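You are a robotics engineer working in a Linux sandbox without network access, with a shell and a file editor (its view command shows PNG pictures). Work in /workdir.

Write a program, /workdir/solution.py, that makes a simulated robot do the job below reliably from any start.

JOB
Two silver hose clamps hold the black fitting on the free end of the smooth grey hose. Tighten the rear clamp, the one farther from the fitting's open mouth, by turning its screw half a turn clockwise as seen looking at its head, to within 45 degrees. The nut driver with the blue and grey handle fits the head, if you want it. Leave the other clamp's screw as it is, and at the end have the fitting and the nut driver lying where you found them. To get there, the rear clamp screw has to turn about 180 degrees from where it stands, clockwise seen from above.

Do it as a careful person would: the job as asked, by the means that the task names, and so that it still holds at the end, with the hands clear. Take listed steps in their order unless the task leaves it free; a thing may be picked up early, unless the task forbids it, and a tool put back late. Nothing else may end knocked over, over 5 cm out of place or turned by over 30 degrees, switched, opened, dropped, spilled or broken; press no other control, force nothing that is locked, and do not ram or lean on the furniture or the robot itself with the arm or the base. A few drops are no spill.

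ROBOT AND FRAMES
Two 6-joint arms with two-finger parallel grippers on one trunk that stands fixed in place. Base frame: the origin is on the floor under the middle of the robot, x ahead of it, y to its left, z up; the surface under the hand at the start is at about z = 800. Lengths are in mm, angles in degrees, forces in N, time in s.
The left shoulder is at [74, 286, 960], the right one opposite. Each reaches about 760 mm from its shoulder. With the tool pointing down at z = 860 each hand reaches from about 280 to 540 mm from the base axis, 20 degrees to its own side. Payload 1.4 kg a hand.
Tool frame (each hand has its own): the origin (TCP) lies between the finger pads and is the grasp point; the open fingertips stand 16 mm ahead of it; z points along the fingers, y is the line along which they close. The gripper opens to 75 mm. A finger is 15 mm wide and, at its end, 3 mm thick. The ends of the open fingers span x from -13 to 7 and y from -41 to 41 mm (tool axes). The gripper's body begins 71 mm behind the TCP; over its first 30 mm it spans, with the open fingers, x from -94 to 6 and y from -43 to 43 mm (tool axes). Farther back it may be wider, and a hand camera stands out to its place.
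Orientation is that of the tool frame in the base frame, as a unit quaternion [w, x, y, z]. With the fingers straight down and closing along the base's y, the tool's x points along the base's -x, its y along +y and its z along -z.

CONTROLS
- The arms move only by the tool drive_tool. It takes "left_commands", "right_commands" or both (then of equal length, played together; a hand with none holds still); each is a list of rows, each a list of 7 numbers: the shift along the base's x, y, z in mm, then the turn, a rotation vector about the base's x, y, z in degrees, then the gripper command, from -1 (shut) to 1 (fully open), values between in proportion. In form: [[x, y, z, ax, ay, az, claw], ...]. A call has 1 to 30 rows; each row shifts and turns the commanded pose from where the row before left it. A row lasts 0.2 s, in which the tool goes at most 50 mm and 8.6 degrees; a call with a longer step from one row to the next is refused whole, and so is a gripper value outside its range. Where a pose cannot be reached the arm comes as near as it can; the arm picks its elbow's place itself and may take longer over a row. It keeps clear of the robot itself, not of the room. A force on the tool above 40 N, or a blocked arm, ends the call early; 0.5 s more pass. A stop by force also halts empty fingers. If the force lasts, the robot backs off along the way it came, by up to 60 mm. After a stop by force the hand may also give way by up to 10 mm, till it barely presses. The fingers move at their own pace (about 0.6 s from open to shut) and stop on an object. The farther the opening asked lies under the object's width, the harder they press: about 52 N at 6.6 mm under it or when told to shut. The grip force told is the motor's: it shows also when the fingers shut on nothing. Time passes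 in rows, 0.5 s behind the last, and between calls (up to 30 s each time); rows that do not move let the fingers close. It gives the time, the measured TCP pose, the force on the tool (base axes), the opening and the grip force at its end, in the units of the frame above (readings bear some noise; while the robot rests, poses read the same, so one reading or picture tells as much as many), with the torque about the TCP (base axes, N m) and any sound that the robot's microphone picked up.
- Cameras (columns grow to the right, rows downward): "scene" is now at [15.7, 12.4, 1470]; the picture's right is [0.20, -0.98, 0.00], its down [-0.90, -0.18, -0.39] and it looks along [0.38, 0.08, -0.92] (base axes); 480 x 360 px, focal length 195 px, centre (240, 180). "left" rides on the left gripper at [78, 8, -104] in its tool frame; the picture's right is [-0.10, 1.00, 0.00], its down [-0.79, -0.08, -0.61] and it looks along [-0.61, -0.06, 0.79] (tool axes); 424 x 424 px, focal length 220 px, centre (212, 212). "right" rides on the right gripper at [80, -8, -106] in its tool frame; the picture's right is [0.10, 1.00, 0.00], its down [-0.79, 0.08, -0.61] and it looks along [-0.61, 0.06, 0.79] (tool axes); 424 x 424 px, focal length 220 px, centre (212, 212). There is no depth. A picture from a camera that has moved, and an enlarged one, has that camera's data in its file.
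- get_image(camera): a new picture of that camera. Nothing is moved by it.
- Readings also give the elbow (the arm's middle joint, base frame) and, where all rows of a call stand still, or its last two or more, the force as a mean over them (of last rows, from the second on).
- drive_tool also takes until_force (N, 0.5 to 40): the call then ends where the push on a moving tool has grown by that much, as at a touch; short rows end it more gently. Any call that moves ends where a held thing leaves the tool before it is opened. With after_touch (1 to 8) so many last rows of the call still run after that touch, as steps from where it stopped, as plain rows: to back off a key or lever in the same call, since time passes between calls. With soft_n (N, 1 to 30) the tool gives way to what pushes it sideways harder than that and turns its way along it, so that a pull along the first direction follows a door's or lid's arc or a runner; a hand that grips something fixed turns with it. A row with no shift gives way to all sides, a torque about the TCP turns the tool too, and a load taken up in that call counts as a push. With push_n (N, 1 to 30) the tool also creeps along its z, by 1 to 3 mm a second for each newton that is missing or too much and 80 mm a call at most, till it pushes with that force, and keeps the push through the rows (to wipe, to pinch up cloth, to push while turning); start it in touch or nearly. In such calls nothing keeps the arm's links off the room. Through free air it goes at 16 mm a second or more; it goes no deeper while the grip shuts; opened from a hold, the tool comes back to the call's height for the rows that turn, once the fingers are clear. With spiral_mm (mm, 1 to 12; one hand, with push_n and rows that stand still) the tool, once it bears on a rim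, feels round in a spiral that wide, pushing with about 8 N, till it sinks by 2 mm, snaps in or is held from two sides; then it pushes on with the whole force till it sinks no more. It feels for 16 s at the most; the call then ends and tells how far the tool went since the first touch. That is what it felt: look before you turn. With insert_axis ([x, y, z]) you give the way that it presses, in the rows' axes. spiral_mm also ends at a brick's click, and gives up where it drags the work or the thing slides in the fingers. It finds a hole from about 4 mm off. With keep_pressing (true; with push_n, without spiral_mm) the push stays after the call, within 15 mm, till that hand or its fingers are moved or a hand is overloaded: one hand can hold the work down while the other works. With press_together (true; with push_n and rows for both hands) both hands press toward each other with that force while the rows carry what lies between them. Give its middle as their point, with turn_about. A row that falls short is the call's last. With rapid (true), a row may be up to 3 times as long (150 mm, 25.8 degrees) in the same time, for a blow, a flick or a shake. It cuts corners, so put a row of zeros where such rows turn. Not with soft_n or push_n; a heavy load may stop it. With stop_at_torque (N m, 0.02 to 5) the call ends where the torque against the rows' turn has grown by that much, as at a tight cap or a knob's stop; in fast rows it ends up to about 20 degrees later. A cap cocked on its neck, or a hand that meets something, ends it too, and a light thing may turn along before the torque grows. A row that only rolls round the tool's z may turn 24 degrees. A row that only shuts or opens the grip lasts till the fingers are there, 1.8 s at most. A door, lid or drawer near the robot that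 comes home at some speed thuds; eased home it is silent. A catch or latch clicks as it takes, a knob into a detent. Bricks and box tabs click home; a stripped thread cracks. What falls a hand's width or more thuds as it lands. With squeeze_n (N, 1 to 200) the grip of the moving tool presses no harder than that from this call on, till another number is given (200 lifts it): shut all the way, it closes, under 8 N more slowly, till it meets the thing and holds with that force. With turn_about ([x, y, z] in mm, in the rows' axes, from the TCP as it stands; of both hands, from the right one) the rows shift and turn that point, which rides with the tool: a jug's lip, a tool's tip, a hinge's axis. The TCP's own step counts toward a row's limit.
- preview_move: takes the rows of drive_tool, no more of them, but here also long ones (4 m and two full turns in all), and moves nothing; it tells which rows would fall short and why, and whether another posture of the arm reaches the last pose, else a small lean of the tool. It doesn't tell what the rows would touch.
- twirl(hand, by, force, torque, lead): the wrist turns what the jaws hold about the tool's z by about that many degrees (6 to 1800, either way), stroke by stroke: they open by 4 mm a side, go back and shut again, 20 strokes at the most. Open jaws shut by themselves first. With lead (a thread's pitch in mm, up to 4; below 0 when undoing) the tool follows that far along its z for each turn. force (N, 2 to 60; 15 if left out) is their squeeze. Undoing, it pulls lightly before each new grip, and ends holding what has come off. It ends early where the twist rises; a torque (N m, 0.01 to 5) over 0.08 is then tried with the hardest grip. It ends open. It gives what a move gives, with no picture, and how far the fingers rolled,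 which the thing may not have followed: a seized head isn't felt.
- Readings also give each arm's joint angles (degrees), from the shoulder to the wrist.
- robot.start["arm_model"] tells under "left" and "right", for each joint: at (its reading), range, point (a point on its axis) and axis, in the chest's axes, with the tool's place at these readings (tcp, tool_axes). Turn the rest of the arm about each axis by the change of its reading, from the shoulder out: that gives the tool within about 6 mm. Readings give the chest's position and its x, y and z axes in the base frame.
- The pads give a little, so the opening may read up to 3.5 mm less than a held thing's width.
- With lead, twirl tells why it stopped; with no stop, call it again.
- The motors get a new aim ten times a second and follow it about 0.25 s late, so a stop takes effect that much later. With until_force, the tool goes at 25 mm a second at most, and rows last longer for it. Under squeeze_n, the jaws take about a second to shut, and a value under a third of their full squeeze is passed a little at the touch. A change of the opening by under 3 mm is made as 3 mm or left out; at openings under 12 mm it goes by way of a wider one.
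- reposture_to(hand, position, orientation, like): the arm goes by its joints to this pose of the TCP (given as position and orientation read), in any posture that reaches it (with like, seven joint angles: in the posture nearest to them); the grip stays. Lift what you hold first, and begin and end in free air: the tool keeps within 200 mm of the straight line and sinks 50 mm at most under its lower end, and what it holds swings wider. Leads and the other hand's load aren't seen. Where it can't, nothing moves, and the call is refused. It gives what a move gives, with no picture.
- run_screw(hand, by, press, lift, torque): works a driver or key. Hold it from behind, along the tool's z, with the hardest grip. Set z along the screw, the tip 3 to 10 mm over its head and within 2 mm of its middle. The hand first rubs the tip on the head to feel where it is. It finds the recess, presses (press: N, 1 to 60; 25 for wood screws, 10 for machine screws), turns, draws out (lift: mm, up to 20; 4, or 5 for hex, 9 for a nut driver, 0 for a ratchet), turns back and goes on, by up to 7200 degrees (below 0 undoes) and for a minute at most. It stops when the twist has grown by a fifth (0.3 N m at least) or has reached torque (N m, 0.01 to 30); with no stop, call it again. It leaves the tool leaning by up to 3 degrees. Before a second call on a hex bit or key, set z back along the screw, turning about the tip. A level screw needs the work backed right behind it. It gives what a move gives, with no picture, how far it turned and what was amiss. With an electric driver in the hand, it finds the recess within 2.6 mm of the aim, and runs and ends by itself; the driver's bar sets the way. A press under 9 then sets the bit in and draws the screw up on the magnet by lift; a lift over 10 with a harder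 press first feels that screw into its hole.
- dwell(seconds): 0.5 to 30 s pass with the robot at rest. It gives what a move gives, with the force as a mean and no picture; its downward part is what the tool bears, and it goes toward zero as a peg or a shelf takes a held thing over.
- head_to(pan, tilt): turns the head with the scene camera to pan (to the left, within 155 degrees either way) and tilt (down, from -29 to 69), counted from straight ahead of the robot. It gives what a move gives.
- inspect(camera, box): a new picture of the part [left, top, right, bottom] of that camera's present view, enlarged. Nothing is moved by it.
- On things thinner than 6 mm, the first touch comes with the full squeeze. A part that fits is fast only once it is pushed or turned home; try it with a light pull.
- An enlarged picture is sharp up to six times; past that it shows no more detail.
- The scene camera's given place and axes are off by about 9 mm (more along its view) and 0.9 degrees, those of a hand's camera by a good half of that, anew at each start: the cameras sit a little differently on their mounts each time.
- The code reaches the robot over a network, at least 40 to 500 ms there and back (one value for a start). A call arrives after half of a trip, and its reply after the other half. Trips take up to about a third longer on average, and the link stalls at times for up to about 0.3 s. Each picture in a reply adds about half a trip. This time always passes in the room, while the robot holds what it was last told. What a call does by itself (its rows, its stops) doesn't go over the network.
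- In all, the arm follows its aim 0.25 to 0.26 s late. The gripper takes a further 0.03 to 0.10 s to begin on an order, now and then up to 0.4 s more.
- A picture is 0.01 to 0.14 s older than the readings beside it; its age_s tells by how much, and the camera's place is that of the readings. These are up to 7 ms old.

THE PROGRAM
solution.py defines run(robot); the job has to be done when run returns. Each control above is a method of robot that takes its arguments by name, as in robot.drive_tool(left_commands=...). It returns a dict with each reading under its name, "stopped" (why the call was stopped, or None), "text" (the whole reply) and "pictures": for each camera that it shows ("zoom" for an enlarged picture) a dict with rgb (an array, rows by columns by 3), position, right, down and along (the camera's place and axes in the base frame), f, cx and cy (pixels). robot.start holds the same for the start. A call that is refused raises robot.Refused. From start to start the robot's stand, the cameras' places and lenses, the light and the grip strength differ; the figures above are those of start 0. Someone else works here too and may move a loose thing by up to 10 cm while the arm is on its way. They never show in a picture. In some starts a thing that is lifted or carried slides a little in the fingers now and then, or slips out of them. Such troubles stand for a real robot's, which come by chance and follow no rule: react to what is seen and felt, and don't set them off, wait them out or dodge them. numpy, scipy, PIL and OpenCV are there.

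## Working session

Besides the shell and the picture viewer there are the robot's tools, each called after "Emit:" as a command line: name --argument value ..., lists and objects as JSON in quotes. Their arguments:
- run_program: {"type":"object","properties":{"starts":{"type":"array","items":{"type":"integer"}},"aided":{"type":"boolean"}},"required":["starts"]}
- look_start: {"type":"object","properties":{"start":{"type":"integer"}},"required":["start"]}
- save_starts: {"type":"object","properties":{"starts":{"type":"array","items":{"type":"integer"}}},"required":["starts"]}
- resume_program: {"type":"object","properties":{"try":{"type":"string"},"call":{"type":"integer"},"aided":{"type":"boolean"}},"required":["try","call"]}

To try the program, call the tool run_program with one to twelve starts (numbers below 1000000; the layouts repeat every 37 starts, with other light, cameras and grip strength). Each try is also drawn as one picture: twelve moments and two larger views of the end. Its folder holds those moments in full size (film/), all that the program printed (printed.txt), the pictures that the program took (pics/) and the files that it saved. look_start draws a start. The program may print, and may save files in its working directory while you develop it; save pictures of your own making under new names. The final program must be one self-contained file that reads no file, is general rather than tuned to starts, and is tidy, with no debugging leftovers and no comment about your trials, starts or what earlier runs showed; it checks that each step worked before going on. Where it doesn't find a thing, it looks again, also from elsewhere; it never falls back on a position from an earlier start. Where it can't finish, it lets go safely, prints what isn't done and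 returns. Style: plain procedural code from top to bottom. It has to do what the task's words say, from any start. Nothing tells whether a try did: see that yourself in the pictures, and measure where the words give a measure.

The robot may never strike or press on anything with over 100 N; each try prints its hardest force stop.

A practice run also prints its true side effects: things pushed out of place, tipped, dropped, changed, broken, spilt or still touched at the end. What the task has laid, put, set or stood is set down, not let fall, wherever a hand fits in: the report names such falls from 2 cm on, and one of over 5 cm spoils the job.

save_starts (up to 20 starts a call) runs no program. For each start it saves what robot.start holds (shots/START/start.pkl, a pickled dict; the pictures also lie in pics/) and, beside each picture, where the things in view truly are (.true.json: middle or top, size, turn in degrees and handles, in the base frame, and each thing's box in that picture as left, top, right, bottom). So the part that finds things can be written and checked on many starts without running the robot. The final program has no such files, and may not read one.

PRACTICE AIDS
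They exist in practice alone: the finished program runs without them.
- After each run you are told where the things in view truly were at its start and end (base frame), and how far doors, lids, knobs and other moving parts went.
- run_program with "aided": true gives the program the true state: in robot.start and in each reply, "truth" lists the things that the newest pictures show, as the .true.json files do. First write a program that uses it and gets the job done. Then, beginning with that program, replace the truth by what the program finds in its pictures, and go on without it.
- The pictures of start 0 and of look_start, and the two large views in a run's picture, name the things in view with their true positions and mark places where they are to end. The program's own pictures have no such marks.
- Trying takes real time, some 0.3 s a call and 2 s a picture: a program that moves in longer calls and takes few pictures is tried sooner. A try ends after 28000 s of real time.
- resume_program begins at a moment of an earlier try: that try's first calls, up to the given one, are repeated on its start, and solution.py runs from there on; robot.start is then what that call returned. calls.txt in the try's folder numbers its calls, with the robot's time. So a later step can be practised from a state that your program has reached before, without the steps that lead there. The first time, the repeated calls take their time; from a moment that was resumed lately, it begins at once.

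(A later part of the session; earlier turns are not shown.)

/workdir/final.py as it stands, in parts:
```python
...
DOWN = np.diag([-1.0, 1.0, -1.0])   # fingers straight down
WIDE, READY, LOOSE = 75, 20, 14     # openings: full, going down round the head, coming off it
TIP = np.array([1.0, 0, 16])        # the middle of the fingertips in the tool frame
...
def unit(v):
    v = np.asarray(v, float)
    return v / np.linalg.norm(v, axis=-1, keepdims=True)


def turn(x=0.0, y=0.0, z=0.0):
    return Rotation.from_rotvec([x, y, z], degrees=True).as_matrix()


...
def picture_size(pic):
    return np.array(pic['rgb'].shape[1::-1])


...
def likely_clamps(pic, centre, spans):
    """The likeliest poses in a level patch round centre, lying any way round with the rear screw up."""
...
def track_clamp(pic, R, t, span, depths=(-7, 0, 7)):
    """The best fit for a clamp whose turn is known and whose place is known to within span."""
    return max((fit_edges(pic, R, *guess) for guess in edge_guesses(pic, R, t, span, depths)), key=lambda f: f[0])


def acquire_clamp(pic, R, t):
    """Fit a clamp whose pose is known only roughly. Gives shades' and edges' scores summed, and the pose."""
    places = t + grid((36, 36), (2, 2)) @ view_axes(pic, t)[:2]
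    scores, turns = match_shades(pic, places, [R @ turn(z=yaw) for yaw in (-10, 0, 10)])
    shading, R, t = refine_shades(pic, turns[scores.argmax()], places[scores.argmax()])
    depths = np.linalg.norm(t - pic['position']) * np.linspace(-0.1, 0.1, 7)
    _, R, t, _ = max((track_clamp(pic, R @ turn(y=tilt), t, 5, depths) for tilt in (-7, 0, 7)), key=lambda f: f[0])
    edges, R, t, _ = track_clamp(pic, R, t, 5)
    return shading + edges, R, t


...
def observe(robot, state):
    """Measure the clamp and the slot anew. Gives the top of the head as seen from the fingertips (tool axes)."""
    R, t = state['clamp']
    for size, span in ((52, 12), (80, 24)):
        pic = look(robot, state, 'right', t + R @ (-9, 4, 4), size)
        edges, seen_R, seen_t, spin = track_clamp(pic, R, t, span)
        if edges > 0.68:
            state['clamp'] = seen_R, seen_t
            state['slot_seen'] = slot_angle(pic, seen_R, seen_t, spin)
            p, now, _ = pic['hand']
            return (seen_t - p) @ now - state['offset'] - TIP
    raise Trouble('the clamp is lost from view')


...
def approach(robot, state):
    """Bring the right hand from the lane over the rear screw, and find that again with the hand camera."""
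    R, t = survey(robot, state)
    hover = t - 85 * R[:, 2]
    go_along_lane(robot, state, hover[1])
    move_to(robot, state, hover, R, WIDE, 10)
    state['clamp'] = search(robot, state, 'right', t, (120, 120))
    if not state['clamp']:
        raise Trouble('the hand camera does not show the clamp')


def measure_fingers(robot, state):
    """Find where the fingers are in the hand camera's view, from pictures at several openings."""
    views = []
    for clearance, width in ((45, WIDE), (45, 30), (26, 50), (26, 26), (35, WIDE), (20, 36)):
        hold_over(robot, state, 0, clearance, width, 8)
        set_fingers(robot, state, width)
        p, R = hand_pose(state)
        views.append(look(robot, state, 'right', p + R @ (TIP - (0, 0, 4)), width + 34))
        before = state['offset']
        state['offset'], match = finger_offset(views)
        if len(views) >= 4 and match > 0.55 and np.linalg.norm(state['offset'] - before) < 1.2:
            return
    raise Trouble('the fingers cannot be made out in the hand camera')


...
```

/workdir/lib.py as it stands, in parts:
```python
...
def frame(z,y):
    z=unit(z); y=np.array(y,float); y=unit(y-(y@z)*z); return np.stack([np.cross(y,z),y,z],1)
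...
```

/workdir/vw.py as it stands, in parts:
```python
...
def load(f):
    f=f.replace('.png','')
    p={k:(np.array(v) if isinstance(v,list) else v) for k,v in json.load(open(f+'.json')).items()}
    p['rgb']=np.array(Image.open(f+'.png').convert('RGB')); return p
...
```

Emit:
run_program --starts '[12,13,14,15,16,17]'

```text
start 12: the program ran to its end; ended at 171 s after 129 calls; force stops 0; side effects: none; picture: runs/015_start12/film.png
truly, at the start (base frame, mm): rear clamp screw middle [465.0, -152.0, 835.0], turned to 0.0 degrees (shut 0.0, open 1980.0); front clamp screw middle [469.0, -143.0, 808.0], turned to 0.0 degrees (shut 0.0, open 720.0); cam adapter middle [478.0, -131.0, 816.0], turned -175.0 degrees; outlet hose middle [599.0, -170.0, 851.0]; nut driver middle [400.0, 262.0, 816.0], turned 90.0 degrees; timber offcut middle [690.0, -214.0, 818.0], turned 90.0 degrees
truly, at the end (base frame, mm): rear clamp screw middle [465.0, -150.0, 835.0], turned to 176.1 degrees (shut 0.0, open 1980.0); nut driver middle [400.0, 262.0, 816.0], turned 90.0 degrees; test valve lever middle [566.0, 365.0, 845.0], turned to 0.0 degrees (shut 0.0, open 90.0); gauge coupler first cam lever middle [559.0, 291.0, 818.0], turned to 0.0 degrees (shut 0.0, open 125.0); front clamp screw middle [469.0, -140.0, 808.0], turned to 0.0 degrees (shut 0.0, open 720.0); cam adapter middle [478.0, -129.0, 816.0], turned -175.0 degrees; gauge coupler middle [582.0, 340.0, 827.0], turned -177.0 degrees; outlet hose middle [599.0, -169.0, 851.0]; clamp tray middle [700.0, 415.0, 815.0], turned 90.0 degrees; hose clamp middle [721.0, 367.0, 809.0], turned 100.0 degrees
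truly, parts that move: rear clamp screw turns from 0 (shut) to 1980 (open) degrees: 0 at the start, 0 to 176.1 on the way, 176.1 at the end; front clamp screw turns from 0 (shut) to 720 (open) degrees: 0 at the start, 0 to 0 on the way, 0 at the end; test valve lever turns from 0 (shut) to 90 (open) degrees: 0 at the start, 0 to 0 on the way, 0 at the end; pump outlet clamp screw turns from 0 (shut) to 720 (open) degrees: 630 at the start, 630 to 630 on the way, 630 at the end; gauge coupler first cam lever turns from 0 (shut) to 125 (open) degrees: 0 at the start, 0 to 0 on the way, 0 at the end
The rear clamp screw is turned by 176 degrees.

start 13: the program ran to its end; ended at 129 s after 116 calls; force stops 0; side effects: none; picture: runs/015_start13/film.png
truly, at the start (base frame, mm): rear clamp screw middle [365.0, -102.0, 835.0], turned to 0.0 degrees (shut 0.0, open 1980.0); cam adapter middle [378.0, -81.0, 816.0], turned -175.0 degrees; front clamp screw middle [369.0, -93.0, 808.0], turned to 0.0 degrees (shut 0.0, open 720.0); outlet hose middle [499.0, -120.0, 851.0]; nut driver middle [300.0, 312.0, 816.0], turned 90.0 degrees; timber offcut middle [590.0, -164.0, 818.0], turned 90.0 degrees; gauge coupler first cam lever middle [459.0, 341.0, 818.0], turned to 0.0 degrees (shut 0.0, open 125.0); gauge coupler second cam lever middle [510.0, 343.0, 818.0], turned to 0.0 degrees (shut 0.0, open 125.0); gauge coupler middle [482.0, 390.0, 827.0], turned -177.0 degrees
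truly, at the end (base frame, mm): rear clamp screw middle [365.0, -97.0, 835.0], turned to 175.6 degrees (shut 0.0, open 1980.0); nut driver middle [300.0, 312.0, 816.0], turned 90.0 degrees; gauge coupler first cam lever middle [459.0, 341.0, 818.0], turned to 0.0 degrees (shut 0.0, open 125.0); cam adapter middle [379.0, -76.0, 816.0], turned -176.0 degrees; front clamp screw middle [370.0, -88.0, 808.0], turned to 0.0 degrees (shut 0.0, open 720.0); gauge coupler middle [482.0, 390.0, 827.0], turned -177.0 degrees; gauge coupler second cam lever middle [510.0, 343.0, 818.0], turned to 0.0 degrees (shut 0.0, open 125.0); outlet hose middle [499.0, -118.0, 851.0]; hose clamp middle [572.0, 460.0, 809.0], turned -170.0 degrees; clamp tray middle [600.0, 465.0, 815.0], turned 90.0 degrees; hose clamp middle [621.0, 417.0, 809.0], turned 100.0 degrees; hose clamp middle [621.0, 507.0, 809.0], turned -70.0 degrees; timber offcut middle [590.0, -164.0, 818.0], turned 90.0 degrees; battery plug middle [535.0, 687.0, 893.0], turned 90.0 degrees; strainer bowl middle [728.0, 405.0, 875.0], turned 90.0 degrees; supply valve lever middle [705.0, 495.0, 864.0], turned to 0.0 degrees (shut 0.0, open 90.0)
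truly, parts that move: rear clamp screw turns from 0 (shut) to 1980 (open) degrees: 0 at the start, 0 to 175.6 on the way, 175.6 at the end; front clamp screw turns from 0 (shut) to 720 (open) degrees: 0 at the start, 0 to 0 on the way, 0 at the end; gauge coupler first cam lever turns from 0 (shut) to 125 (open) degrees: 0 at the start, 0 to 0 on the way, 0 at the end; gauge coupler second cam lever turns from 0 (shut) to 125 (open) degrees: 0 at the start, 0 to 0 on the way, 0 at the end; supply valve lever turns from 0 (shut) to 90 (open) degrees: 0 at the start, 0 to 0 on the way, 0 at the end
The rear clamp screw is turned by 176 degrees.

start 14: the program ran to its end; ended at 138 s after 108 calls; force stops 0; side effects: none; picture: runs/015_start14/film.png
truly, at the start (base frame, mm): rear clamp screw middle [415.0, -152.0, 835.0], turned to 0.0 degrees (shut 0.0, open 1980.0); front clamp screw middle [419.0, -143.0, 808.0], turned to 0.0 degrees (shut 0.0, open 720.0); cam adapter middle [428.0, -131.0, 816.0], turned -174.0 degrees; outlet hose middle [549.0, -170.0, 851.0]; nut driver middle [350.0, 262.0, 816.0], turned 90.0 degrees; timber offcut middle [640.0, -214.0, 818.0], turned 90.0 degrees; gauge coupler first cam lever middle [509.0, 291.0, 818.0], turned to 0.0 degrees (shut 0.0, open 125.0); gauge coupler middle [532.0, 340.0, 827.0], turned -177.0 degrees; test valve lever middle [516.0, 365.0, 845.0], turned to 0.0 degrees (shut 0.0, open 90.0)
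truly, at the end (base frame, mm): rear clamp screw middle [415.0, -147.0, 835.0], turned to 175.1 degrees (shut 0.0, open 1980.0); nut driver middle [350.0, 262.0, 816.0], turned 90.0 degrees; test valve lever middle [516.0, 365.0, 845.0], turned to 0.0 degrees (shut 0.0, open 90.0); gauge coupler first cam lever middle [509.0, 291.0, 818.0], turned to 0.0 degrees (shut 0.0, open 125.0); front clamp screw middle [420.0, -138.0, 808.0], turned to 0.0 degrees (shut 0.0, open 720.0); cam adapter middle [429.0, -126.0, 816.0], turned -176.0 degrees; gauge coupler middle [532.0, 340.0, 827.0], turned -177.0 degrees; outlet hose middle [549.0, -168.0, 851.0]; hose clamp middle [622.0, 411.0, 809.0], turned -170.0 degrees; clamp tray middle [650.0, 415.0, 815.0], turned 90.0 degrees; hose clamp middle [671.0, 367.0, 809.0], turned 100.0 degrees; hose clamp middle [671.0, 458.0, 809.0], turned -70.0 degrees; battery plug middle [585.0, 638.0, 893.0], turned 90.0 degrees
truly, parts that move: rear clamp screw turns from 0 (shut) to 1980 (open) degrees: 0 at the start, 0 to 175.1 on the way, 175.1 at the end; front clamp screw turns from 0 (shut) to 720 (open) degrees: 0 at the start, 0 to 0 on the way, 0 at the end; gauge coupler first cam lever turns from 0 (shut) to 125 (open) degrees: 0 at the start, 0 to 0 on the way, 0 at the end; test valve lever turns from 0 (shut) to 90 (open) degrees: 0 at the start, 0 to 0 on the way, 0 at the end
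The rear clamp screw is turned by 175 degrees.

start 15: the program ran to its end; ended at 125 s after 111 calls; force stops 0; side effects: none; picture: runs/015_start15/film.png
truly, at the start (base frame, mm): rear clamp screw middle [415.0, -102.0, 835.0], turned to 0.0 degrees (shut 0.0, open 1980.0); front clamp screw middle [419.0, -93.0, 808.0], turned to 0.0 degrees (shut 0.0, open 720.0); cam adapter middle [428.0, -81.0, 816.0], turned -174.0 degrees; outlet hose middle [549.0, -120.0, 851.0]; nut driver middle [350.0, 312.0, 816.0], turned 90.0 degrees; gauge coupler first cam lever middle [509.0, 341.0, 818.0], turned to 0.0 degrees (shut 0.0, open 125.0); gauge coupler second cam lever middle [560.0, 343.0, 818.0], turned to 0.0 degrees (shut 0.0, open 125.0); gauge coupler middle [532.0, 390.0, 827.0], turned -177.0 degrees; test valve lever middle [516.0, 415.0, 845.0], turned to 0.0 degrees (shut 0.0, open 90.0); timber offcut middle [640.0, -164.0, 818.0], turned 90.0 degrees
truly, at the end (base frame, mm): rear clamp screw middle [415.0, -103.0, 835.0], turned to 176.1 degrees (shut 0.0, open 1980.0); nut driver middle [350.0, 312.0, 816.0], turned 90.0 degrees; gauge coupler first cam lever middle [509.0, 341.0, 818.0], turned to 0.0 degrees (shut 0.0, open 125.0); test valve lever middle [516.0, 415.0, 845.0], turned to 0.0 degrees (shut 0.0, open 90.0); front clamp screw middle [419.0, -93.0, 808.0], turned to 0.0 degrees (shut 0.0, open 720.0); cam adapter middle [427.0, -82.0, 816.0], turned -174.0 degrees; gauge coupler middle [532.0, 390.0, 827.0], turned -177.0 degrees; outlet hose middle [549.0, -120.0, 851.0]; hose clamp middle [622.0, 461.0, 809.0], turned -170.0 degrees; clamp tray middle [650.0, 465.0, 815.0], turned 90.0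 degrees; hose clamp middle [671.0, 417.0, 809.0], turned 100.0 degrees; hose clamp middle [671.0, 508.0, 809.0], turned -70.0 degrees; timber offcut middle [640.0, -164.0, 818.0], turned 90.0 degrees
truly, parts that move: rear clamp screw turns from 0 (shut) to 1980 (open) degrees: 0 at the start, 0 to 176.1 on the way, 176.1 at the end; front clamp screw turns from 0 (shut) to 720 (open) degrees: 0 at the start, 0 to 0 on the way, 0 at the end; gauge coupler first cam lever turns from 0 (shut) to 125 (open) degrees: 0 at the start, 0 to 0 on the way, 0 at the end; gauge coupler second cam lever turns from 0 (shut) to 125 (open) degrees: 0 at the start, 0 to 0 on the way, 0 at the end; test valve lever turns from 0 (shut) to 90 (open) degrees: 0 at the start, 0 to 0 on the way, 0 at the end
The rear clamp screw is turned by 177 degrees.

start 16: the program ran to its end; ended at 56 s after 41 calls; force stops 0; side effects: none; picture: runs/015_start16/film.png
truly, at the start (base frame, mm): cam adapter middle [478.0, -131.0, 816.0], turned -175.0 degrees; nut driver middle [400.0, 262.0, 816.0], turned 90.0 degrees; outlet hose middle [599.0, -170.0, 851.0]; gauge coupler first cam lever middle [559.0, 291.0, 818.0], turned to 0.0 degrees (shut 0.0, open 125.0)
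truly, at the end (base frame, mm): rear clamp screw middle [465.0, -152.0, 835.0], turned to 0.0 degrees (shut 0.0, open 1980.0); nut driver middle [400.0, 262.0, 816.0], turned 90.0 degrees; test valve lever middle [566.0, 365.0, 845.0], turned to 0.0 degrees (shut 0.0, open 90.0); front clamp screw middle [469.0, -143.0, 808.0], turned to 0.0 degrees (shut 0.0, open 720.0); cam adapter middle [478.0, -131.0, 816.0], turned -175.0 degrees; gauge coupler first cam lever middle [559.0, 291.0, 818.0], turned to 0.0 degrees (shut 0.0, open 125.0); gauge coupler middle [582.0, 340.0, 827.0], turned -177.0 degrees; outlet hose middle [599.0, -170.0, 851.0]; hose clamp middle [672.0, 410.0, 809.0], turned -170.0 degrees; clamp tray middle [700.0, 415.0, 815.0], turned 90.0 degrees; hose clamp middle [721.0, 367.0, 809.0], turned 100.0 degrees
truly, parts that move: gauge coupler first cam lever turns from 0 (shut) to 125 (open) degrees: 0 at the start, 0 to 0 on the way, 0 at the end; test valve lever turns from 0 (shut) to 90 (open) degrees: 0 at the start, 0 to 0 on the way, 0 at the end; rear clamp screw turns from 0 (shut) to 1980 (open) degrees: 0 at the start, 0 to 0 on the way, 0 at the end; front clamp screw turns from 0 (shut) to 720 (open) degrees: 0 at the start, 0 to 0 on the way, 0 at the end
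A step failed: the right hand does not reach [ 484. -128.  914.].
A step failed: the right hand does not reach [ 483. -127.  914.].
A step failed: the right hand does not reach [ 483. -128.  915.].
Not done: the rear clamp screw was last measured at 0 of 180 degrees.

start 17: the program ran to its end; ended at 157 s after 124 calls; force stops 0; side effects: none; picture: runs/015_start17/film.png
truly, at the start (base frame, mm): rear clamp screw middle [365.0, -102.0, 835.0], turned to 0.0 degrees (shut 0.0, open 1980.0); front clamp screw middle [369.0, -93.0, 808.0], turned to 0.0 degrees (shut 0.0, open 720.0); cam adapter middle [378.0, -81.0, 816.0], turned -174.0 degrees; outlet hose middle [499.0, -120.0, 851.0]; nut driver middle [300.0, 312.0, 816.0], turned 90.0 degrees; timber offcut middle [590.0, -164.0, 818.0], turned 90.0 degrees; gauge coupler first cam lever middle [459.0, 341.0, 818.0], turned to 0.0 degrees (shut 0.0, open 125.0); gauge coupler second cam lever middle [510.0, 343.0, 818.0], turned to 0.0 degrees (shut 0.0, open 125.0); gauge coupler middle [482.0, 390.0, 827.0], turned -177.0 degrees; test valve lever middle [466.0, 415.0, 845.0], turned to 0.0 degrees (shut 0.0, open 90.0); pump wire middle [691.0, -182.0, 824.0]
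truly, at the end (base frame, mm): rear clamp screw middle [365.0, -98.0, 835.0], turned to 176.5 degrees (shut 0.0, open 1980.0); nut driver middle [300.0, 312.0, 816.0], turned 90.0 degrees; gauge coupler first cam lever middle [459.0, 341.0, 818.0], turned to 0.0 degrees (shut 0.0, open 125.0); test valve lever middle [466.0, 415.0, 845.0], turned to 0.0 degrees (shut 0.0, open 90.0); cam adapter middle [379.0, -78.0, 816.0], turned -176.0 degrees; front clamp screw middle [370.0, -89.0, 808.0], turned to 0.0 degrees (shut 0.0, open 720.0); gauge coupler middle [482.0, 390.0, 827.0], turned -177.0 degrees; gauge coupler second cam lever middle [510.0, 343.0, 818.0], turned to 0.0 degrees (shut 0.0, open 125.0); outlet hose middle [499.0, -119.0, 851.0]; hose clamp middle [572.0, 461.0, 809.0], turned -170.0 degrees; clamp tray middle [600.0, 465.0, 815.0], turned 90.0 degrees; hose clamp middle [621.0, 417.0, 809.0], turned 100.0 degrees; hose clamp middle [621.0, 507.0, 809.0], turned -70.0 degrees; timber offcut middle [590.0, -164.0, 818.0], turned 90.0 degrees; strainer bowl middle [728.0, 405.0, 875.0], turned 90.0 degrees; battery plug middle [535.0, 688.0, 893.0], turned 90.0 degrees
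truly, parts that move: rear clamp screw turns from 0 (shut) to 1980 (open) degrees: 0 at the start, 0 to 176.5 on the way, 176.5 at the end; front clamp screw turns from 0 (shut) to 720 (open) degrees: 0 at the start, 0 to 0 on the way, 0 at the end; gauge coupler first cam lever turns from 0 (shut) to 125 (open) degrees: 0 at the start, 0 to 0 on the way, 0 at the end; gauge coupler second cam lever turns from 0 (shut) to 125 (open) degrees: 0 at the start, 0 to 0 on the way, 0 at the end; test valve lever turns from 0 (shut) to 90 (open) degrees: 0 at the start, 0 to 0 on the way, 0 at the end
A step failed: the right hand does not reach [378. -83. 916.].
The rear clamp screw is turned by 176 degrees.
```

```bash
cd /workdir && ls runs/015_start17/ runs/015_start17/pics | head -30 | tr '\n' ' '; head -22 runs/015_start17/calls.txt | tr '\n' ';'; cat > t10.py <<'E'
from final import *; from vw import *; import glob,pickle
np.set_printoptions(precision=2,suppress=True,linewidth=150)
for s in (17,16):
    fs=sorted(glob.glob(f'runs/015_start{s}/pics/*zoom*.png'))
    p0,p1=load(fs[0]),load(fs[1]); p1['free']=np.pad(np.ones(picture_size(p1)[::-1] - 12, np.float32), 6)
    c=likely_clamps(p0,np.array([430,-140,835]),(190,230)); q,R,t=acquire_clamp(p1,*c[0]); print(s,q,t,R[:,2],R[:,1],t-85*R[:,2])
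A=pickle.load(open('shots/0/start.pkl','rb'))['arm_model']['right']; print(A)
E
python3 t10.py
```

```text
runs/015_start17/: calls.txt film film.png pics printed.txt solution.py  runs/015_start17/pics: 000_left.json 000_left.png 000_right.json 000_right.png 000_scene.json 000_scene.png 006_scene.json 006_scene.png 007_zoom.json 007_zoom.png 008_zoom.json 008_zoom.png 022_scene.json 022_scene.png 023_zoom.json 023_zoom.png 024_zoom.json 024_zoom.png 034_zoom.json 034_zoom.png 035_zoom.json 1 2.9 s drive_tool;2 4.5 s drive_tool;3 6.4 s drive_tool;4 7.7 s head_to;5 8.0 s get_image;6 8.4 s inspect;7 10.6 s inspect;8 14.3 s drive_tool;9 16.2 s drive_tool;10 17.2 s drive_tool;11 18.2 s drive_tool;12 19.2 s drive_tool;13 20.2 s drive_tool;14 21.2 s drive_tool;15 23.1 s drive_tool;16 25.7 s drive_tool;17 27.0 s head_to;18 27.4 s get_image;19 27.8 s inspect;20 30.0 s inspect;21 33.8 s drive_tool;22 35.7 s drive_tool;17 1.5833912657416032 [ 368.52 -107.11  835.16] [-0.11 -0.28 -0.95] [-0.11  0.96 -0.27] [378.03 -82.91 916.09]
16 1.6906727025894805 [ 471.97 -146.55  832.2 ] [-0.14 -0.22 -0.97] [-0.08  0.97 -0.21] [ 483.6  -127.85  914.3 ]
{'at': [9.16, 12.93, 0.0, 86.96, 79.85, 89.68, 9.22], 'range': [[-148.0, 173.0], [-88.0, 118.0], [0.0, 0.0], [2.0, 175.0], [-88.0, 88.0], [2.0, 178.0], [-118.0, 118.0]], 'point': [[60.0, -300.0, -40.9], [79.7, -296.8, 0.0], [79.7, -296.8, 0.0], [138.1, -287.4, 257.3], [386.5, -247.3, 274.3], [425.9, -241.0, 200.5], [387.0, -247.1, 165.0]], 'axis': [[0.0, 0.0, 1.0], [-0.1591, 0.9873, 0.0], [0.0, 0.0, 0.0], [-0.1591, 0.9873, 0.0], [-0.1591, 0.9873, 0.0], [-0.9872, -0.1591, -0.0044], [0.0035, 0.0062, -1.0]], 'slides': [False, False, False, False, False, False, False], 'tcp': [343.4, -246.2, 33.9], 'tool_axes': [[-1.0, 0.0011, -0.0035], [0.0011, 1.0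, 0.0062], [0.0035, 0.0062, -1.0]]}
```

```bash
cd /workdir && cat > ik.py <<'E'
from final import *; import pickle
from lib import frame
np.set_printoptions(precision=0,suppress=True,linewidth=150)
A=pickle.load(open('shots/0/start.pkl','rb'))['arm_model']['right']
at=np.array(A['at']); J=[0,1,3,4,5,6]
def fk(q):
    p=np.array(A['tcp']); R=np.array(A['tool_axes']).T
    for j,a in list(zip(J,q))[::-1]:
        T=Rotation.from_rotvec(unit(A['axis'][j])*(a-at[j]),degrees=True).as_matrix(); c=np.array(A['point'][j]); p=c+T@(p-c); R=T@R
    return p+[0,0,960],R
def ik(p,R):
    def res(q):
        a,B=fk(q); return np.r_[a-p,5*Rotation.from_matrix(B@R.T).as_rotvec(degrees=True)]
    o=least_squares(res,at[J]); return o.x
if __name__=='__main__':
    print('failed hover 16',ik([484,-128,914],frame([-.14,-.22,-.97],[-.08,.97,-.21])),'17',ik([378,-83,916],frame([-.11,-.28,-.95],[-.11,.96,-.27])))
    for t in ([464,-152,838],[364,-102,838]):
        for ex in (-.08,0,.08):
            R=frame([.1+ex,-.23,-.97],[-.08,1,-.24])
            print(t,ex,*[(h,roll,ik(t-h*R[:,2],R@turn(z=roll))[[3,5]]) for h,roll in ((61,0),(34,0),(34,-25),(34,45),(13,50))])
        for lean in (0,10,15):
            R=turn(y=-lean)@DOWN; print('  hover lean',lean,R[:,2]*100,ik(np.array(t)+[20,0,15]-85*R[:,2],R),ik(np.array(t)-85*R[:,2],R))
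E
python3 ik.py
cat > t11.py <<'E'
from final import *; import pickle
for s in (9,2):
    K=pickle.load(open(f'runs/014_start{s}/kept.pkl','rb'))
    for p,st,r in K[8:22:3]:
        R,t=st['clamp']; o=[]
        for tilt in (-12,0,12):
            q,R2,t2,_=track_clamp(p,R@turn(y=tilt),t,12); o.append('%.2f(%3.0f)'%(q,Rotation.from_matrix(R.T@R2).as_rotvec(degrees=True)[1]))
        print(*o,end=' | ')
    print()
E
python3 t11.py
```

```text
failed hover 16 [ 23.  70.  14. 105.  98.  20.] 17 [ 35.  53.  45.  96. 100.  31.]
[464, -152, 838] -0.08 (61, 0, array([88., 21.])) (34, 0, array([81., 20.])) (34, -25, array([81., -3.])) (34, 45, array([75., 62.])) (13, 50, array([70., 66.]))
[464, -152, 838] 0 (61, 0, array([78., 21.])) (34, 0, array([72., 20.])) (34, -25, array([72., -3.])) (34, 45, array([67., 62.])) (13, 50, array([62., 66.]))
[464, -152, 838] 0.08 (61, 0, array([69., 21.])) (34, 0, array([64., 20.])) (34, -25, array([64., -3.])) (34, 45, array([60., 61.])) (13, 50, array([55., 65.]))
  hover lean 0 [   0.    0. -100.] [ 18.  65.  14. 101.  90.  18.] [18. 50. 46. 84. 90. 18.]
  hover lean 10 [ 17.   0. -98.] [19. 39. 62. 70. 93. 19.] [20. 34. 73. 64. 93. 20.]
  hover lean 15 [ 26.   0. -97.] [20. 31. 74. 61. 95. 20.] [21. 27. 84. 55. 95. 21.]
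[364, -102, 838] -0.08 (61, 0, array([76., 33.])) (34, 0, array([70., 32.])) (34, -25, array([71.,  9.])) (34, 45, array([67., 74.])) (13, 50, array([62., 78.]))
[364, -102, 838] 0 (61, 0, array([70., 33.])) (34, 0, array([64., 32.])) (34, -25, array([65., 10.])) (34, 45, array([62., 75.])) (13, 50, array([57., 79.]))
[364, -102, 838] 0.08 (61, 0, array([65., 34.])) (34, 0, array([59., 33.])) (34, -25, array([60., 11.])) (34, 45, array([56., 75.])) (13, 50, array([52., 79.]))
  hover lean 0 [   0.    0. -100.] [28. 33. 71. 76. 90. 28.] [30. 29. 80. 70. 90. 30.]
  hover lean 10 [ 17.   0. -98.] [31. 22. 88. 62. 95. 31.] [33. 18. 95. 58. 95. 33.]
  hover lean 15 [ 26.   0. -97.] [33. 16. 95. 56. 98. 32.] [ 35.  13. 102.  52.  99.  34.]
0.65(-10) 0.90(  0) 0.59(  8) | 0.90( -0) 0.90( -0) 0.58( 12) | 0.67(-10) 0.94(  1) 0.55(  8) | 0.70(-11) 0.91(  0) 0.54(  8) | 0.75( -4) 0.97( -1) 0.62( 12) | 
0.66(-10) 0.92(  0) 0.59(  8) | 0.91( -0) 0.91( -0) 0.65( 12) | 0.71(-11) 0.94(  0) 0.55(  8) | 0.70(-12) 0.91(  0) 0.69( 11) | 0.96( -3) 0.64( 14) 0.51( 20) | 
```

```bash
cd /workdir && python3 - <<'E'
s=open('final.py').read()
def rep(a,b):
    global s
    assert s.count(a)==1,a
    s=s.replace(a,b)
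rep('''def acquire_clamp(pic, R, t):''','''def follow_clamp(pic, R, t, span):
    """Like track_clamp, but a middling fit may be off by one of the bands' slots, so those are tried too."""
    fits = [track_clamp(pic, R, t, span)]
    if fits[0][0] < 0.83:
        fits += [track_clamp(pic, R @ turn(y=tilt), t, span) for tilt in (-12, 12)]
    return max(fits, key=lambda f: f[0])


def acquire_clamp(pic, R, t):''')
rep("    edges, R, t, _ = track_clamp(pic, R, t, 5)\n","    edges, R, t, _ = follow_clamp(pic, R, t, 5)\n")
rep("spin = track_clamp(pic, R, t, span)\n        if edges","spin = follow_clamp(pic, R, t, span)\n        if edges")
rep('''    hover = t - 85 * R[:, 2]
''','''    yaw = np.degrees(np.arctan2(-R[0, 1], R[1, 1]))
    R = turn(y=-HOVER_LEAN) @ turn(z=yaw) @ DOWN
    hover = t - 85 * R[:, 2]
''')
rep("WIDE, READY, LOOSE =","HOVER_LEAN = 12                     # fingers pointing a little ahead keep the wrist off its stop\nWIDE, READY, LOOSE =")
rep("((45, WIDE), (45, 30), (26, 50), (26, 26), (35, WIDE), (20, 36))","((36, WIDE), (36, 30), (24, 50), (24, 26), (30, WIDE), (20, 36))")
open('final.py','w').write(s)
E
cp final.py solution.py; python3 t10.py | head -2; python3 -c "
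from final import *
R=turn(z=7)@DOWN; print(np.degrees(np.arctan2(-R[0,1],R[1,1])), (turn(y=-HOVER_LEAN)@R)[:,2])"
```

```text
17 1.7045198008064049 [ 370.48 -107.91  830.76] [ 0.12 -0.24 -0.96] [-0.1   0.96 -0.25] [359.96 -87.5  912.6 ]
16 1.745639138905735 [ 474.49 -147.62  827.67] [ 0.17 -0.22 -0.96] [-0.11  0.97 -0.24] [ 460.1  -129.24  909.4 ]
7.0 [ 0.20791169  0.         -0.9781476 ]
```

Emit:
run_program --starts '[16,20,24,28]'

```text
start 16: the program ran to its end; ended at 132 s after 117 calls; force stops 0; side effects: none; picture: runs/016_start16/film.png
truly, at the start (base frame, mm): cam adapter middle [478.0, -131.0, 816.0], turned -175.0 degrees; nut driver middle [400.0, 262.0, 816.0], turned 90.0 degrees; outlet hose middle [599.0, -170.0, 851.0]; gauge coupler first cam lever middle [559.0, 291.0, 818.0], turned to 0.0 degrees (shut 0.0, open 125.0)
truly, at the end (base frame, mm): rear clamp screw middle [466.0, -143.0, 835.0], turned to 177.0 degrees (shut 0.0, open 1980.0); nut driver middle [400.0, 262.0, 816.0], turned 90.0 degrees; test valve lever middle [566.0, 365.0, 845.0], turned to 0.0 degrees (shut 0.0, open 90.0); gauge coupler first cam lever middle [559.0, 291.0, 818.0], turned to 0.0 degrees (shut 0.0, open 125.0); front clamp screw middle [471.0, -134.0, 808.0], turned to 0.0 degrees (shut 0.0, open 720.0); cam adapter middle [480.0, -123.0, 816.0], turned -178.0 degrees; gauge coupler middle [582.0, 340.0, 827.0], turned -177.0 degrees; outlet hose middle [598.0, -167.0, 851.0]; hose clamp middle [672.0, 410.0, 809.0], turned -170.0 degrees; clamp tray middle [700.0, 415.0, 815.0], turned 90.0 degrees; hose clamp middle [721.0, 367.0, 809.0], turned 100.0 degrees
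truly, parts that move: gauge coupler first cam lever turns from 0 (shut) to 125 (open) degrees: 0 at the start, 0 to 0 on the way, 0 at the end; test valve lever turns from 0 (shut) to 90 (open) degrees: 0 at the start, 0 to 0 on the way, 0 at the end; rear clamp screw turns from 0 (shut) to 1980 (open) degrees: 0 at the start, 0 to 177 on the way, 177 at the end; front clamp screw turns from 0 (shut) to 720 (open) degrees: 0 at the start, 0 to 0 on the way, 0 at the end; pump outlet clamp screw turns from 0 (shut) to 720 (open) degrees: 630 at the start, 630 to 630 on the way, 630 at the end
The rear clamp screw is turned by 177 degrees.

start 20: the program ran to its end; ended at 142 s after 114 calls; force stops 0; side effects: none; picture: runs/016_start20/film.png
truly, at the start (base frame, mm): rear clamp screw middle [465.0, -152.0, 835.0], turned to 0.0 degrees (shut 0.0, open 1980.0); nut driver middle [400.0, 262.0, 816.0], turned 90.0 degrees; cam adapter middle [478.0, -131.0, 816.0], turned -174.0 degrees; gauge coupler middle [582.0, 340.0, 827.0], turned -177.0 degrees; outlet hose middle [599.0, -170.0, 851.0]
truly, at the end (base frame, mm): rear clamp screw middle [465.0, -148.0, 835.0], turned to 174.9 degrees (shut 0.0, open 1980.0); nut driver middle [400.0, 262.0, 816.0], turned 90.0 degrees; test valve lever middle [566.0, 365.0, 845.0], turned to 0.0 degrees (shut 0.0, open 90.0); gauge coupler first cam lever middle [559.0, 291.0, 818.0], turned to 0.0 degrees (shut 0.0, open 125.0); front clamp screw middle [470.0, -139.0, 808.0], turned to 0.0 degrees (shut 0.0, open 720.0); cam adapter middle [478.0, -127.0, 816.0], turned -176.0 degrees; gauge coupler middle [582.0, 340.0, 827.0], turned -177.0 degrees; dust cap second cam lever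 middle [549.0, 498.0, 818.0], turned to -0.0 degrees (shut 0.0, open 125.0); dust cap middle [575.0, 501.0, 818.0], turned -10.0 degrees; dust cap first cam lever middle [598.0, 489.0, 818.0], turned to -0.0 degrees (shut 0.0, open 125.0); outlet hose middle [599.0, -168.0, 851.0]; hose clamp middle [672.0, 411.0, 809.0], turned -170.0 degrees; clamp tray middle [700.0, 415.0, 815.0], turned 90.0 degrees; worn rubber gasket middle [655.0, 550.0, 802.0], turned 90.0 degrees; hose clamp middle [721.0, 367.0, 809.0], turned 100.0 degrees
truly, parts that move: rear clamp screw turns from 0 (shut) to 1980 (open) degrees: 0 at the start, 0 to 174.9 on the way, 174.9 at the end; dust cap second cam lever turns from 0 (shut) to 125 (open) degrees: -0 at the start, -0 to -0 on the way, -0 at the end; dust cap first cam lever turns from 0 (shut) to 125 (open) degrees: -0 at the start, -0 to -0 on the way, -0 at the end; test valve lever turns from 0 (shut) to 90 (open) degrees: 0 at the start, 0 to 0 on the way, 0 at the end; front clamp screw turns from 0 (shut) to 720 (open) degrees: 0 at the start, 0 to 0 on the way, 0 at the end; pump outlet clamp screw turns from 0 (shut) to 720 (open) degrees: 630 at the start, 630 to 630 on the way, 630 at the end; gauge coupler first cam lever turns from 0 (shut) to 125 (open) degrees: 0 at the start, 0 to 0 on the way, 0 at the end
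The rear clamp screw is turned by 176 degrees.

start 24: the program ran to its end; ended at 166 s after 119 calls; force stops 0; side effects: none; picture: runs/016_start24/film.png
truly, at the start (base frame, mm): rear clamp screw middle [365.0, -102.0, 835.0], turned to 0.0 degrees (shut 0.0, open 1980.0); front clamp screw middle [369.0, -93.0, 808.0], turned to 0.0 degrees (shut 0.0, open 720.0); cam adapter middle [378.0, -81.0, 816.0], turned -175.0 degrees; outlet hose middle [499.0, -120.0, 851.0]; nut driver middle [300.0, 312.0, 816.0], turned 90.0 degrees; gauge coupler first cam lever middle [459.0, 341.0, 818.0], turned to 0.0 degrees (shut 0.0, open 125.0); timber offcut middle [590.0, -164.0, 818.0], turned 90.0 degrees; gauge coupler second cam lever middle [510.0, 343.0, 818.0], turned to 0.0 degrees (shut 0.0, open 125.0); gauge coupler middle [482.0, 390.0, 827.0], turned -177.0 degrees; test valve lever middle [466.0, 415.0, 845.0], turned to 0.0 degrees (shut 0.0, open 90.0); pump wire middle [691.0, -182.0, 824.0]
truly, at the end (base frame, mm): rear clamp screw middle [364.0, -102.0, 835.0], turned to 176.5 degrees (shut 0.0, open 1980.0); nut driver middle [300.0, 312.0, 816.0], turned 90.0 degrees; gauge coupler first cam lever middle [459.0, 341.0, 818.0], turned to 0.0 degrees (shut 0.0, open 125.0); test valve lever middle [466.0, 415.0, 845.0], turned to 0.0 degrees (shut 0.0, open 90.0); cam adapter middle [377.0, -81.0, 816.0], turned -174.0 degrees; front clamp screw middle [369.0, -93.0, 808.0], turned to 0.0 degrees (shut 0.0, open 720.0); gauge coupler middle [482.0, 390.0, 827.0], turned -177.0 degrees; gauge coupler second cam lever middle [510.0, 343.0, 818.0], turned to 0.0 degrees (shut 0.0, open 125.0); outlet hose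 middle [499.0, -120.0, 851.0]; hose clamp middle [572.0, 460.0, 809.0], turned -170.0 degrees; clamp tray middle [600.0, 465.0, 815.0], turned 90.0 degrees; hose clamp middle [621.0, 417.0, 809.0], turned 100.0 degrees; hose clamp middle [621.0, 507.0, 809.0], turned -70.0 degrees; timber offcut middle [590.0, -164.0, 818.0], turned 90.0 degrees; battery plug middle [535.0, 687.0, 893.0], turned 90.0 degrees; strainer bowl middle [728.0, 405.0, 875.0], turned 90.0 degrees
truly, parts that move: rear clamp screw turns from 0 (shut) to 1980 (open) degrees: 0 at the start, 0 to 176.5 on the way, 176.5 at the end; front clamp screw turns from 0 (shut) to 720 (open) degrees: 0 at the start, 0 to 0 on the way, 0 at the end; gauge coupler first cam lever turns from 0 (shut) to 125 (open) degrees: 0 at the start, 0 to 0 on the way, 0 at the end; gauge coupler second cam lever turns from 0 (shut) to 125 (open) degrees: 0 at the start, 0 to 0 on the way, 0 at the end; test valve lever turns from 0 (shut) to 90 (open) degrees: 0 at the start, 0 to 0 on the way, 0 at the end; dust cap second cam lever turns from 0 (shut) to 125 (open) degrees: -0 at the start, -0 to -0 on the way, -0 at the end; dust cap first cam lever turns from 0 (shut) to 125 (open) degrees: -0 at the start, -0 to -0 on the way, -0 at the end; pump outlet clamp screw turns from 0 (shut) to 720 (open) degrees: 630 at the start, 630 to 630 on the way, 630 at the end
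The rear clamp screw is turned by 176 degrees.

start 28: the program ran to its end; ended at 126 s after 103 calls; force stops 0; side effects: none; picture: runs/016_start28/film.png
truly, at the start (base frame, mm): rear clamp screw middle [415.0, -152.0, 835.0], turned to 0.0 degrees (shut 0.0, open 1980.0); front clamp screw middle [419.0, -143.0, 808.0], turned to 0.0 degrees (shut 0.0, open 720.0); cam adapter middle [428.0, -131.0, 816.0], turned -175.0 degrees; outlet hose middle [549.0, -170.0, 851.0]; nut driver middle [350.0, 262.0, 816.0], turned 90.0 degrees; timber offcut middle [640.0, -214.0, 818.0], turned 90.0 degrees; gauge coupler middle [532.0, 340.0, 827.0], turned -177.0 degrees; test valve lever middle [516.0, 365.0, 845.0], turned to 0.0 degrees (shut 0.0, open 90.0); pump wire middle [741.0, -232.0, 824.0]
truly, at the end (base frame, mm): rear clamp screw middle [415.0, -153.0, 835.0], turned to 175.5 degrees (shut 0.0, open 1980.0); nut driver middle [350.0, 262.0, 816.0], turned 90.0 degrees; test valve lever middle [516.0, 365.0, 845.0], turned to 0.0 degrees (shut 0.0, open 90.0); gauge coupler first cam lever middle [509.0, 291.0, 818.0], turned to 0.0 degrees (shut 0.0, open 125.0); front clamp screw middle [419.0, -144.0, 808.0], turned to 0.0 degrees (shut 0.0, open 720.0); cam adapter middle [427.0, -132.0, 816.0], turned -174.0 degrees; gauge coupler middle [532.0, 340.0, 827.0], turned -177.0 degrees; outlet hose middle [549.0, -170.0, 851.0]; hose clamp middle [622.0, 410.0, 809.0], turned -170.0 degrees; clamp tray middle [650.0, 415.0, 815.0], turned 90.0 degrees; hose clamp middle [671.0, 367.0, 809.0], turned 100.0 degrees; hose clamp middle [671.0, 457.0, 809.0], turned -70.0 degrees; battery plug middle [585.0, 637.0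, 893.0], turned 90.0 degrees; timber offcut middle [640.0, -214.0, 818.0], turned 90.0 degrees
truly, parts that move: rear clamp screw turns from 0 (shut) to 1980 (open) degrees: 0 at the start, 0 to 175.5 on the way, 175.5 at the end; front clamp screw turns from 0 (shut) to 720 (open) degrees: 0 at the start, 0 to 0 on the way, 0 at the end; test valve lever turns from 0 (shut) to 90 (open) degrees: 0 at the start, 0 to 0 on the way, 0 at the end; pump outlet clamp screw turns from 0 (shut) to 720 (open) degrees: 630 at the start, 630 to 630 on the way, 630 at the end; gauge coupler first cam lever turns from 0 (shut) to 125 (open) degrees: 0 at the start, 0 to 0 on the way, 0 at the end
The rear clamp screw is turned by 176 degrees.
```

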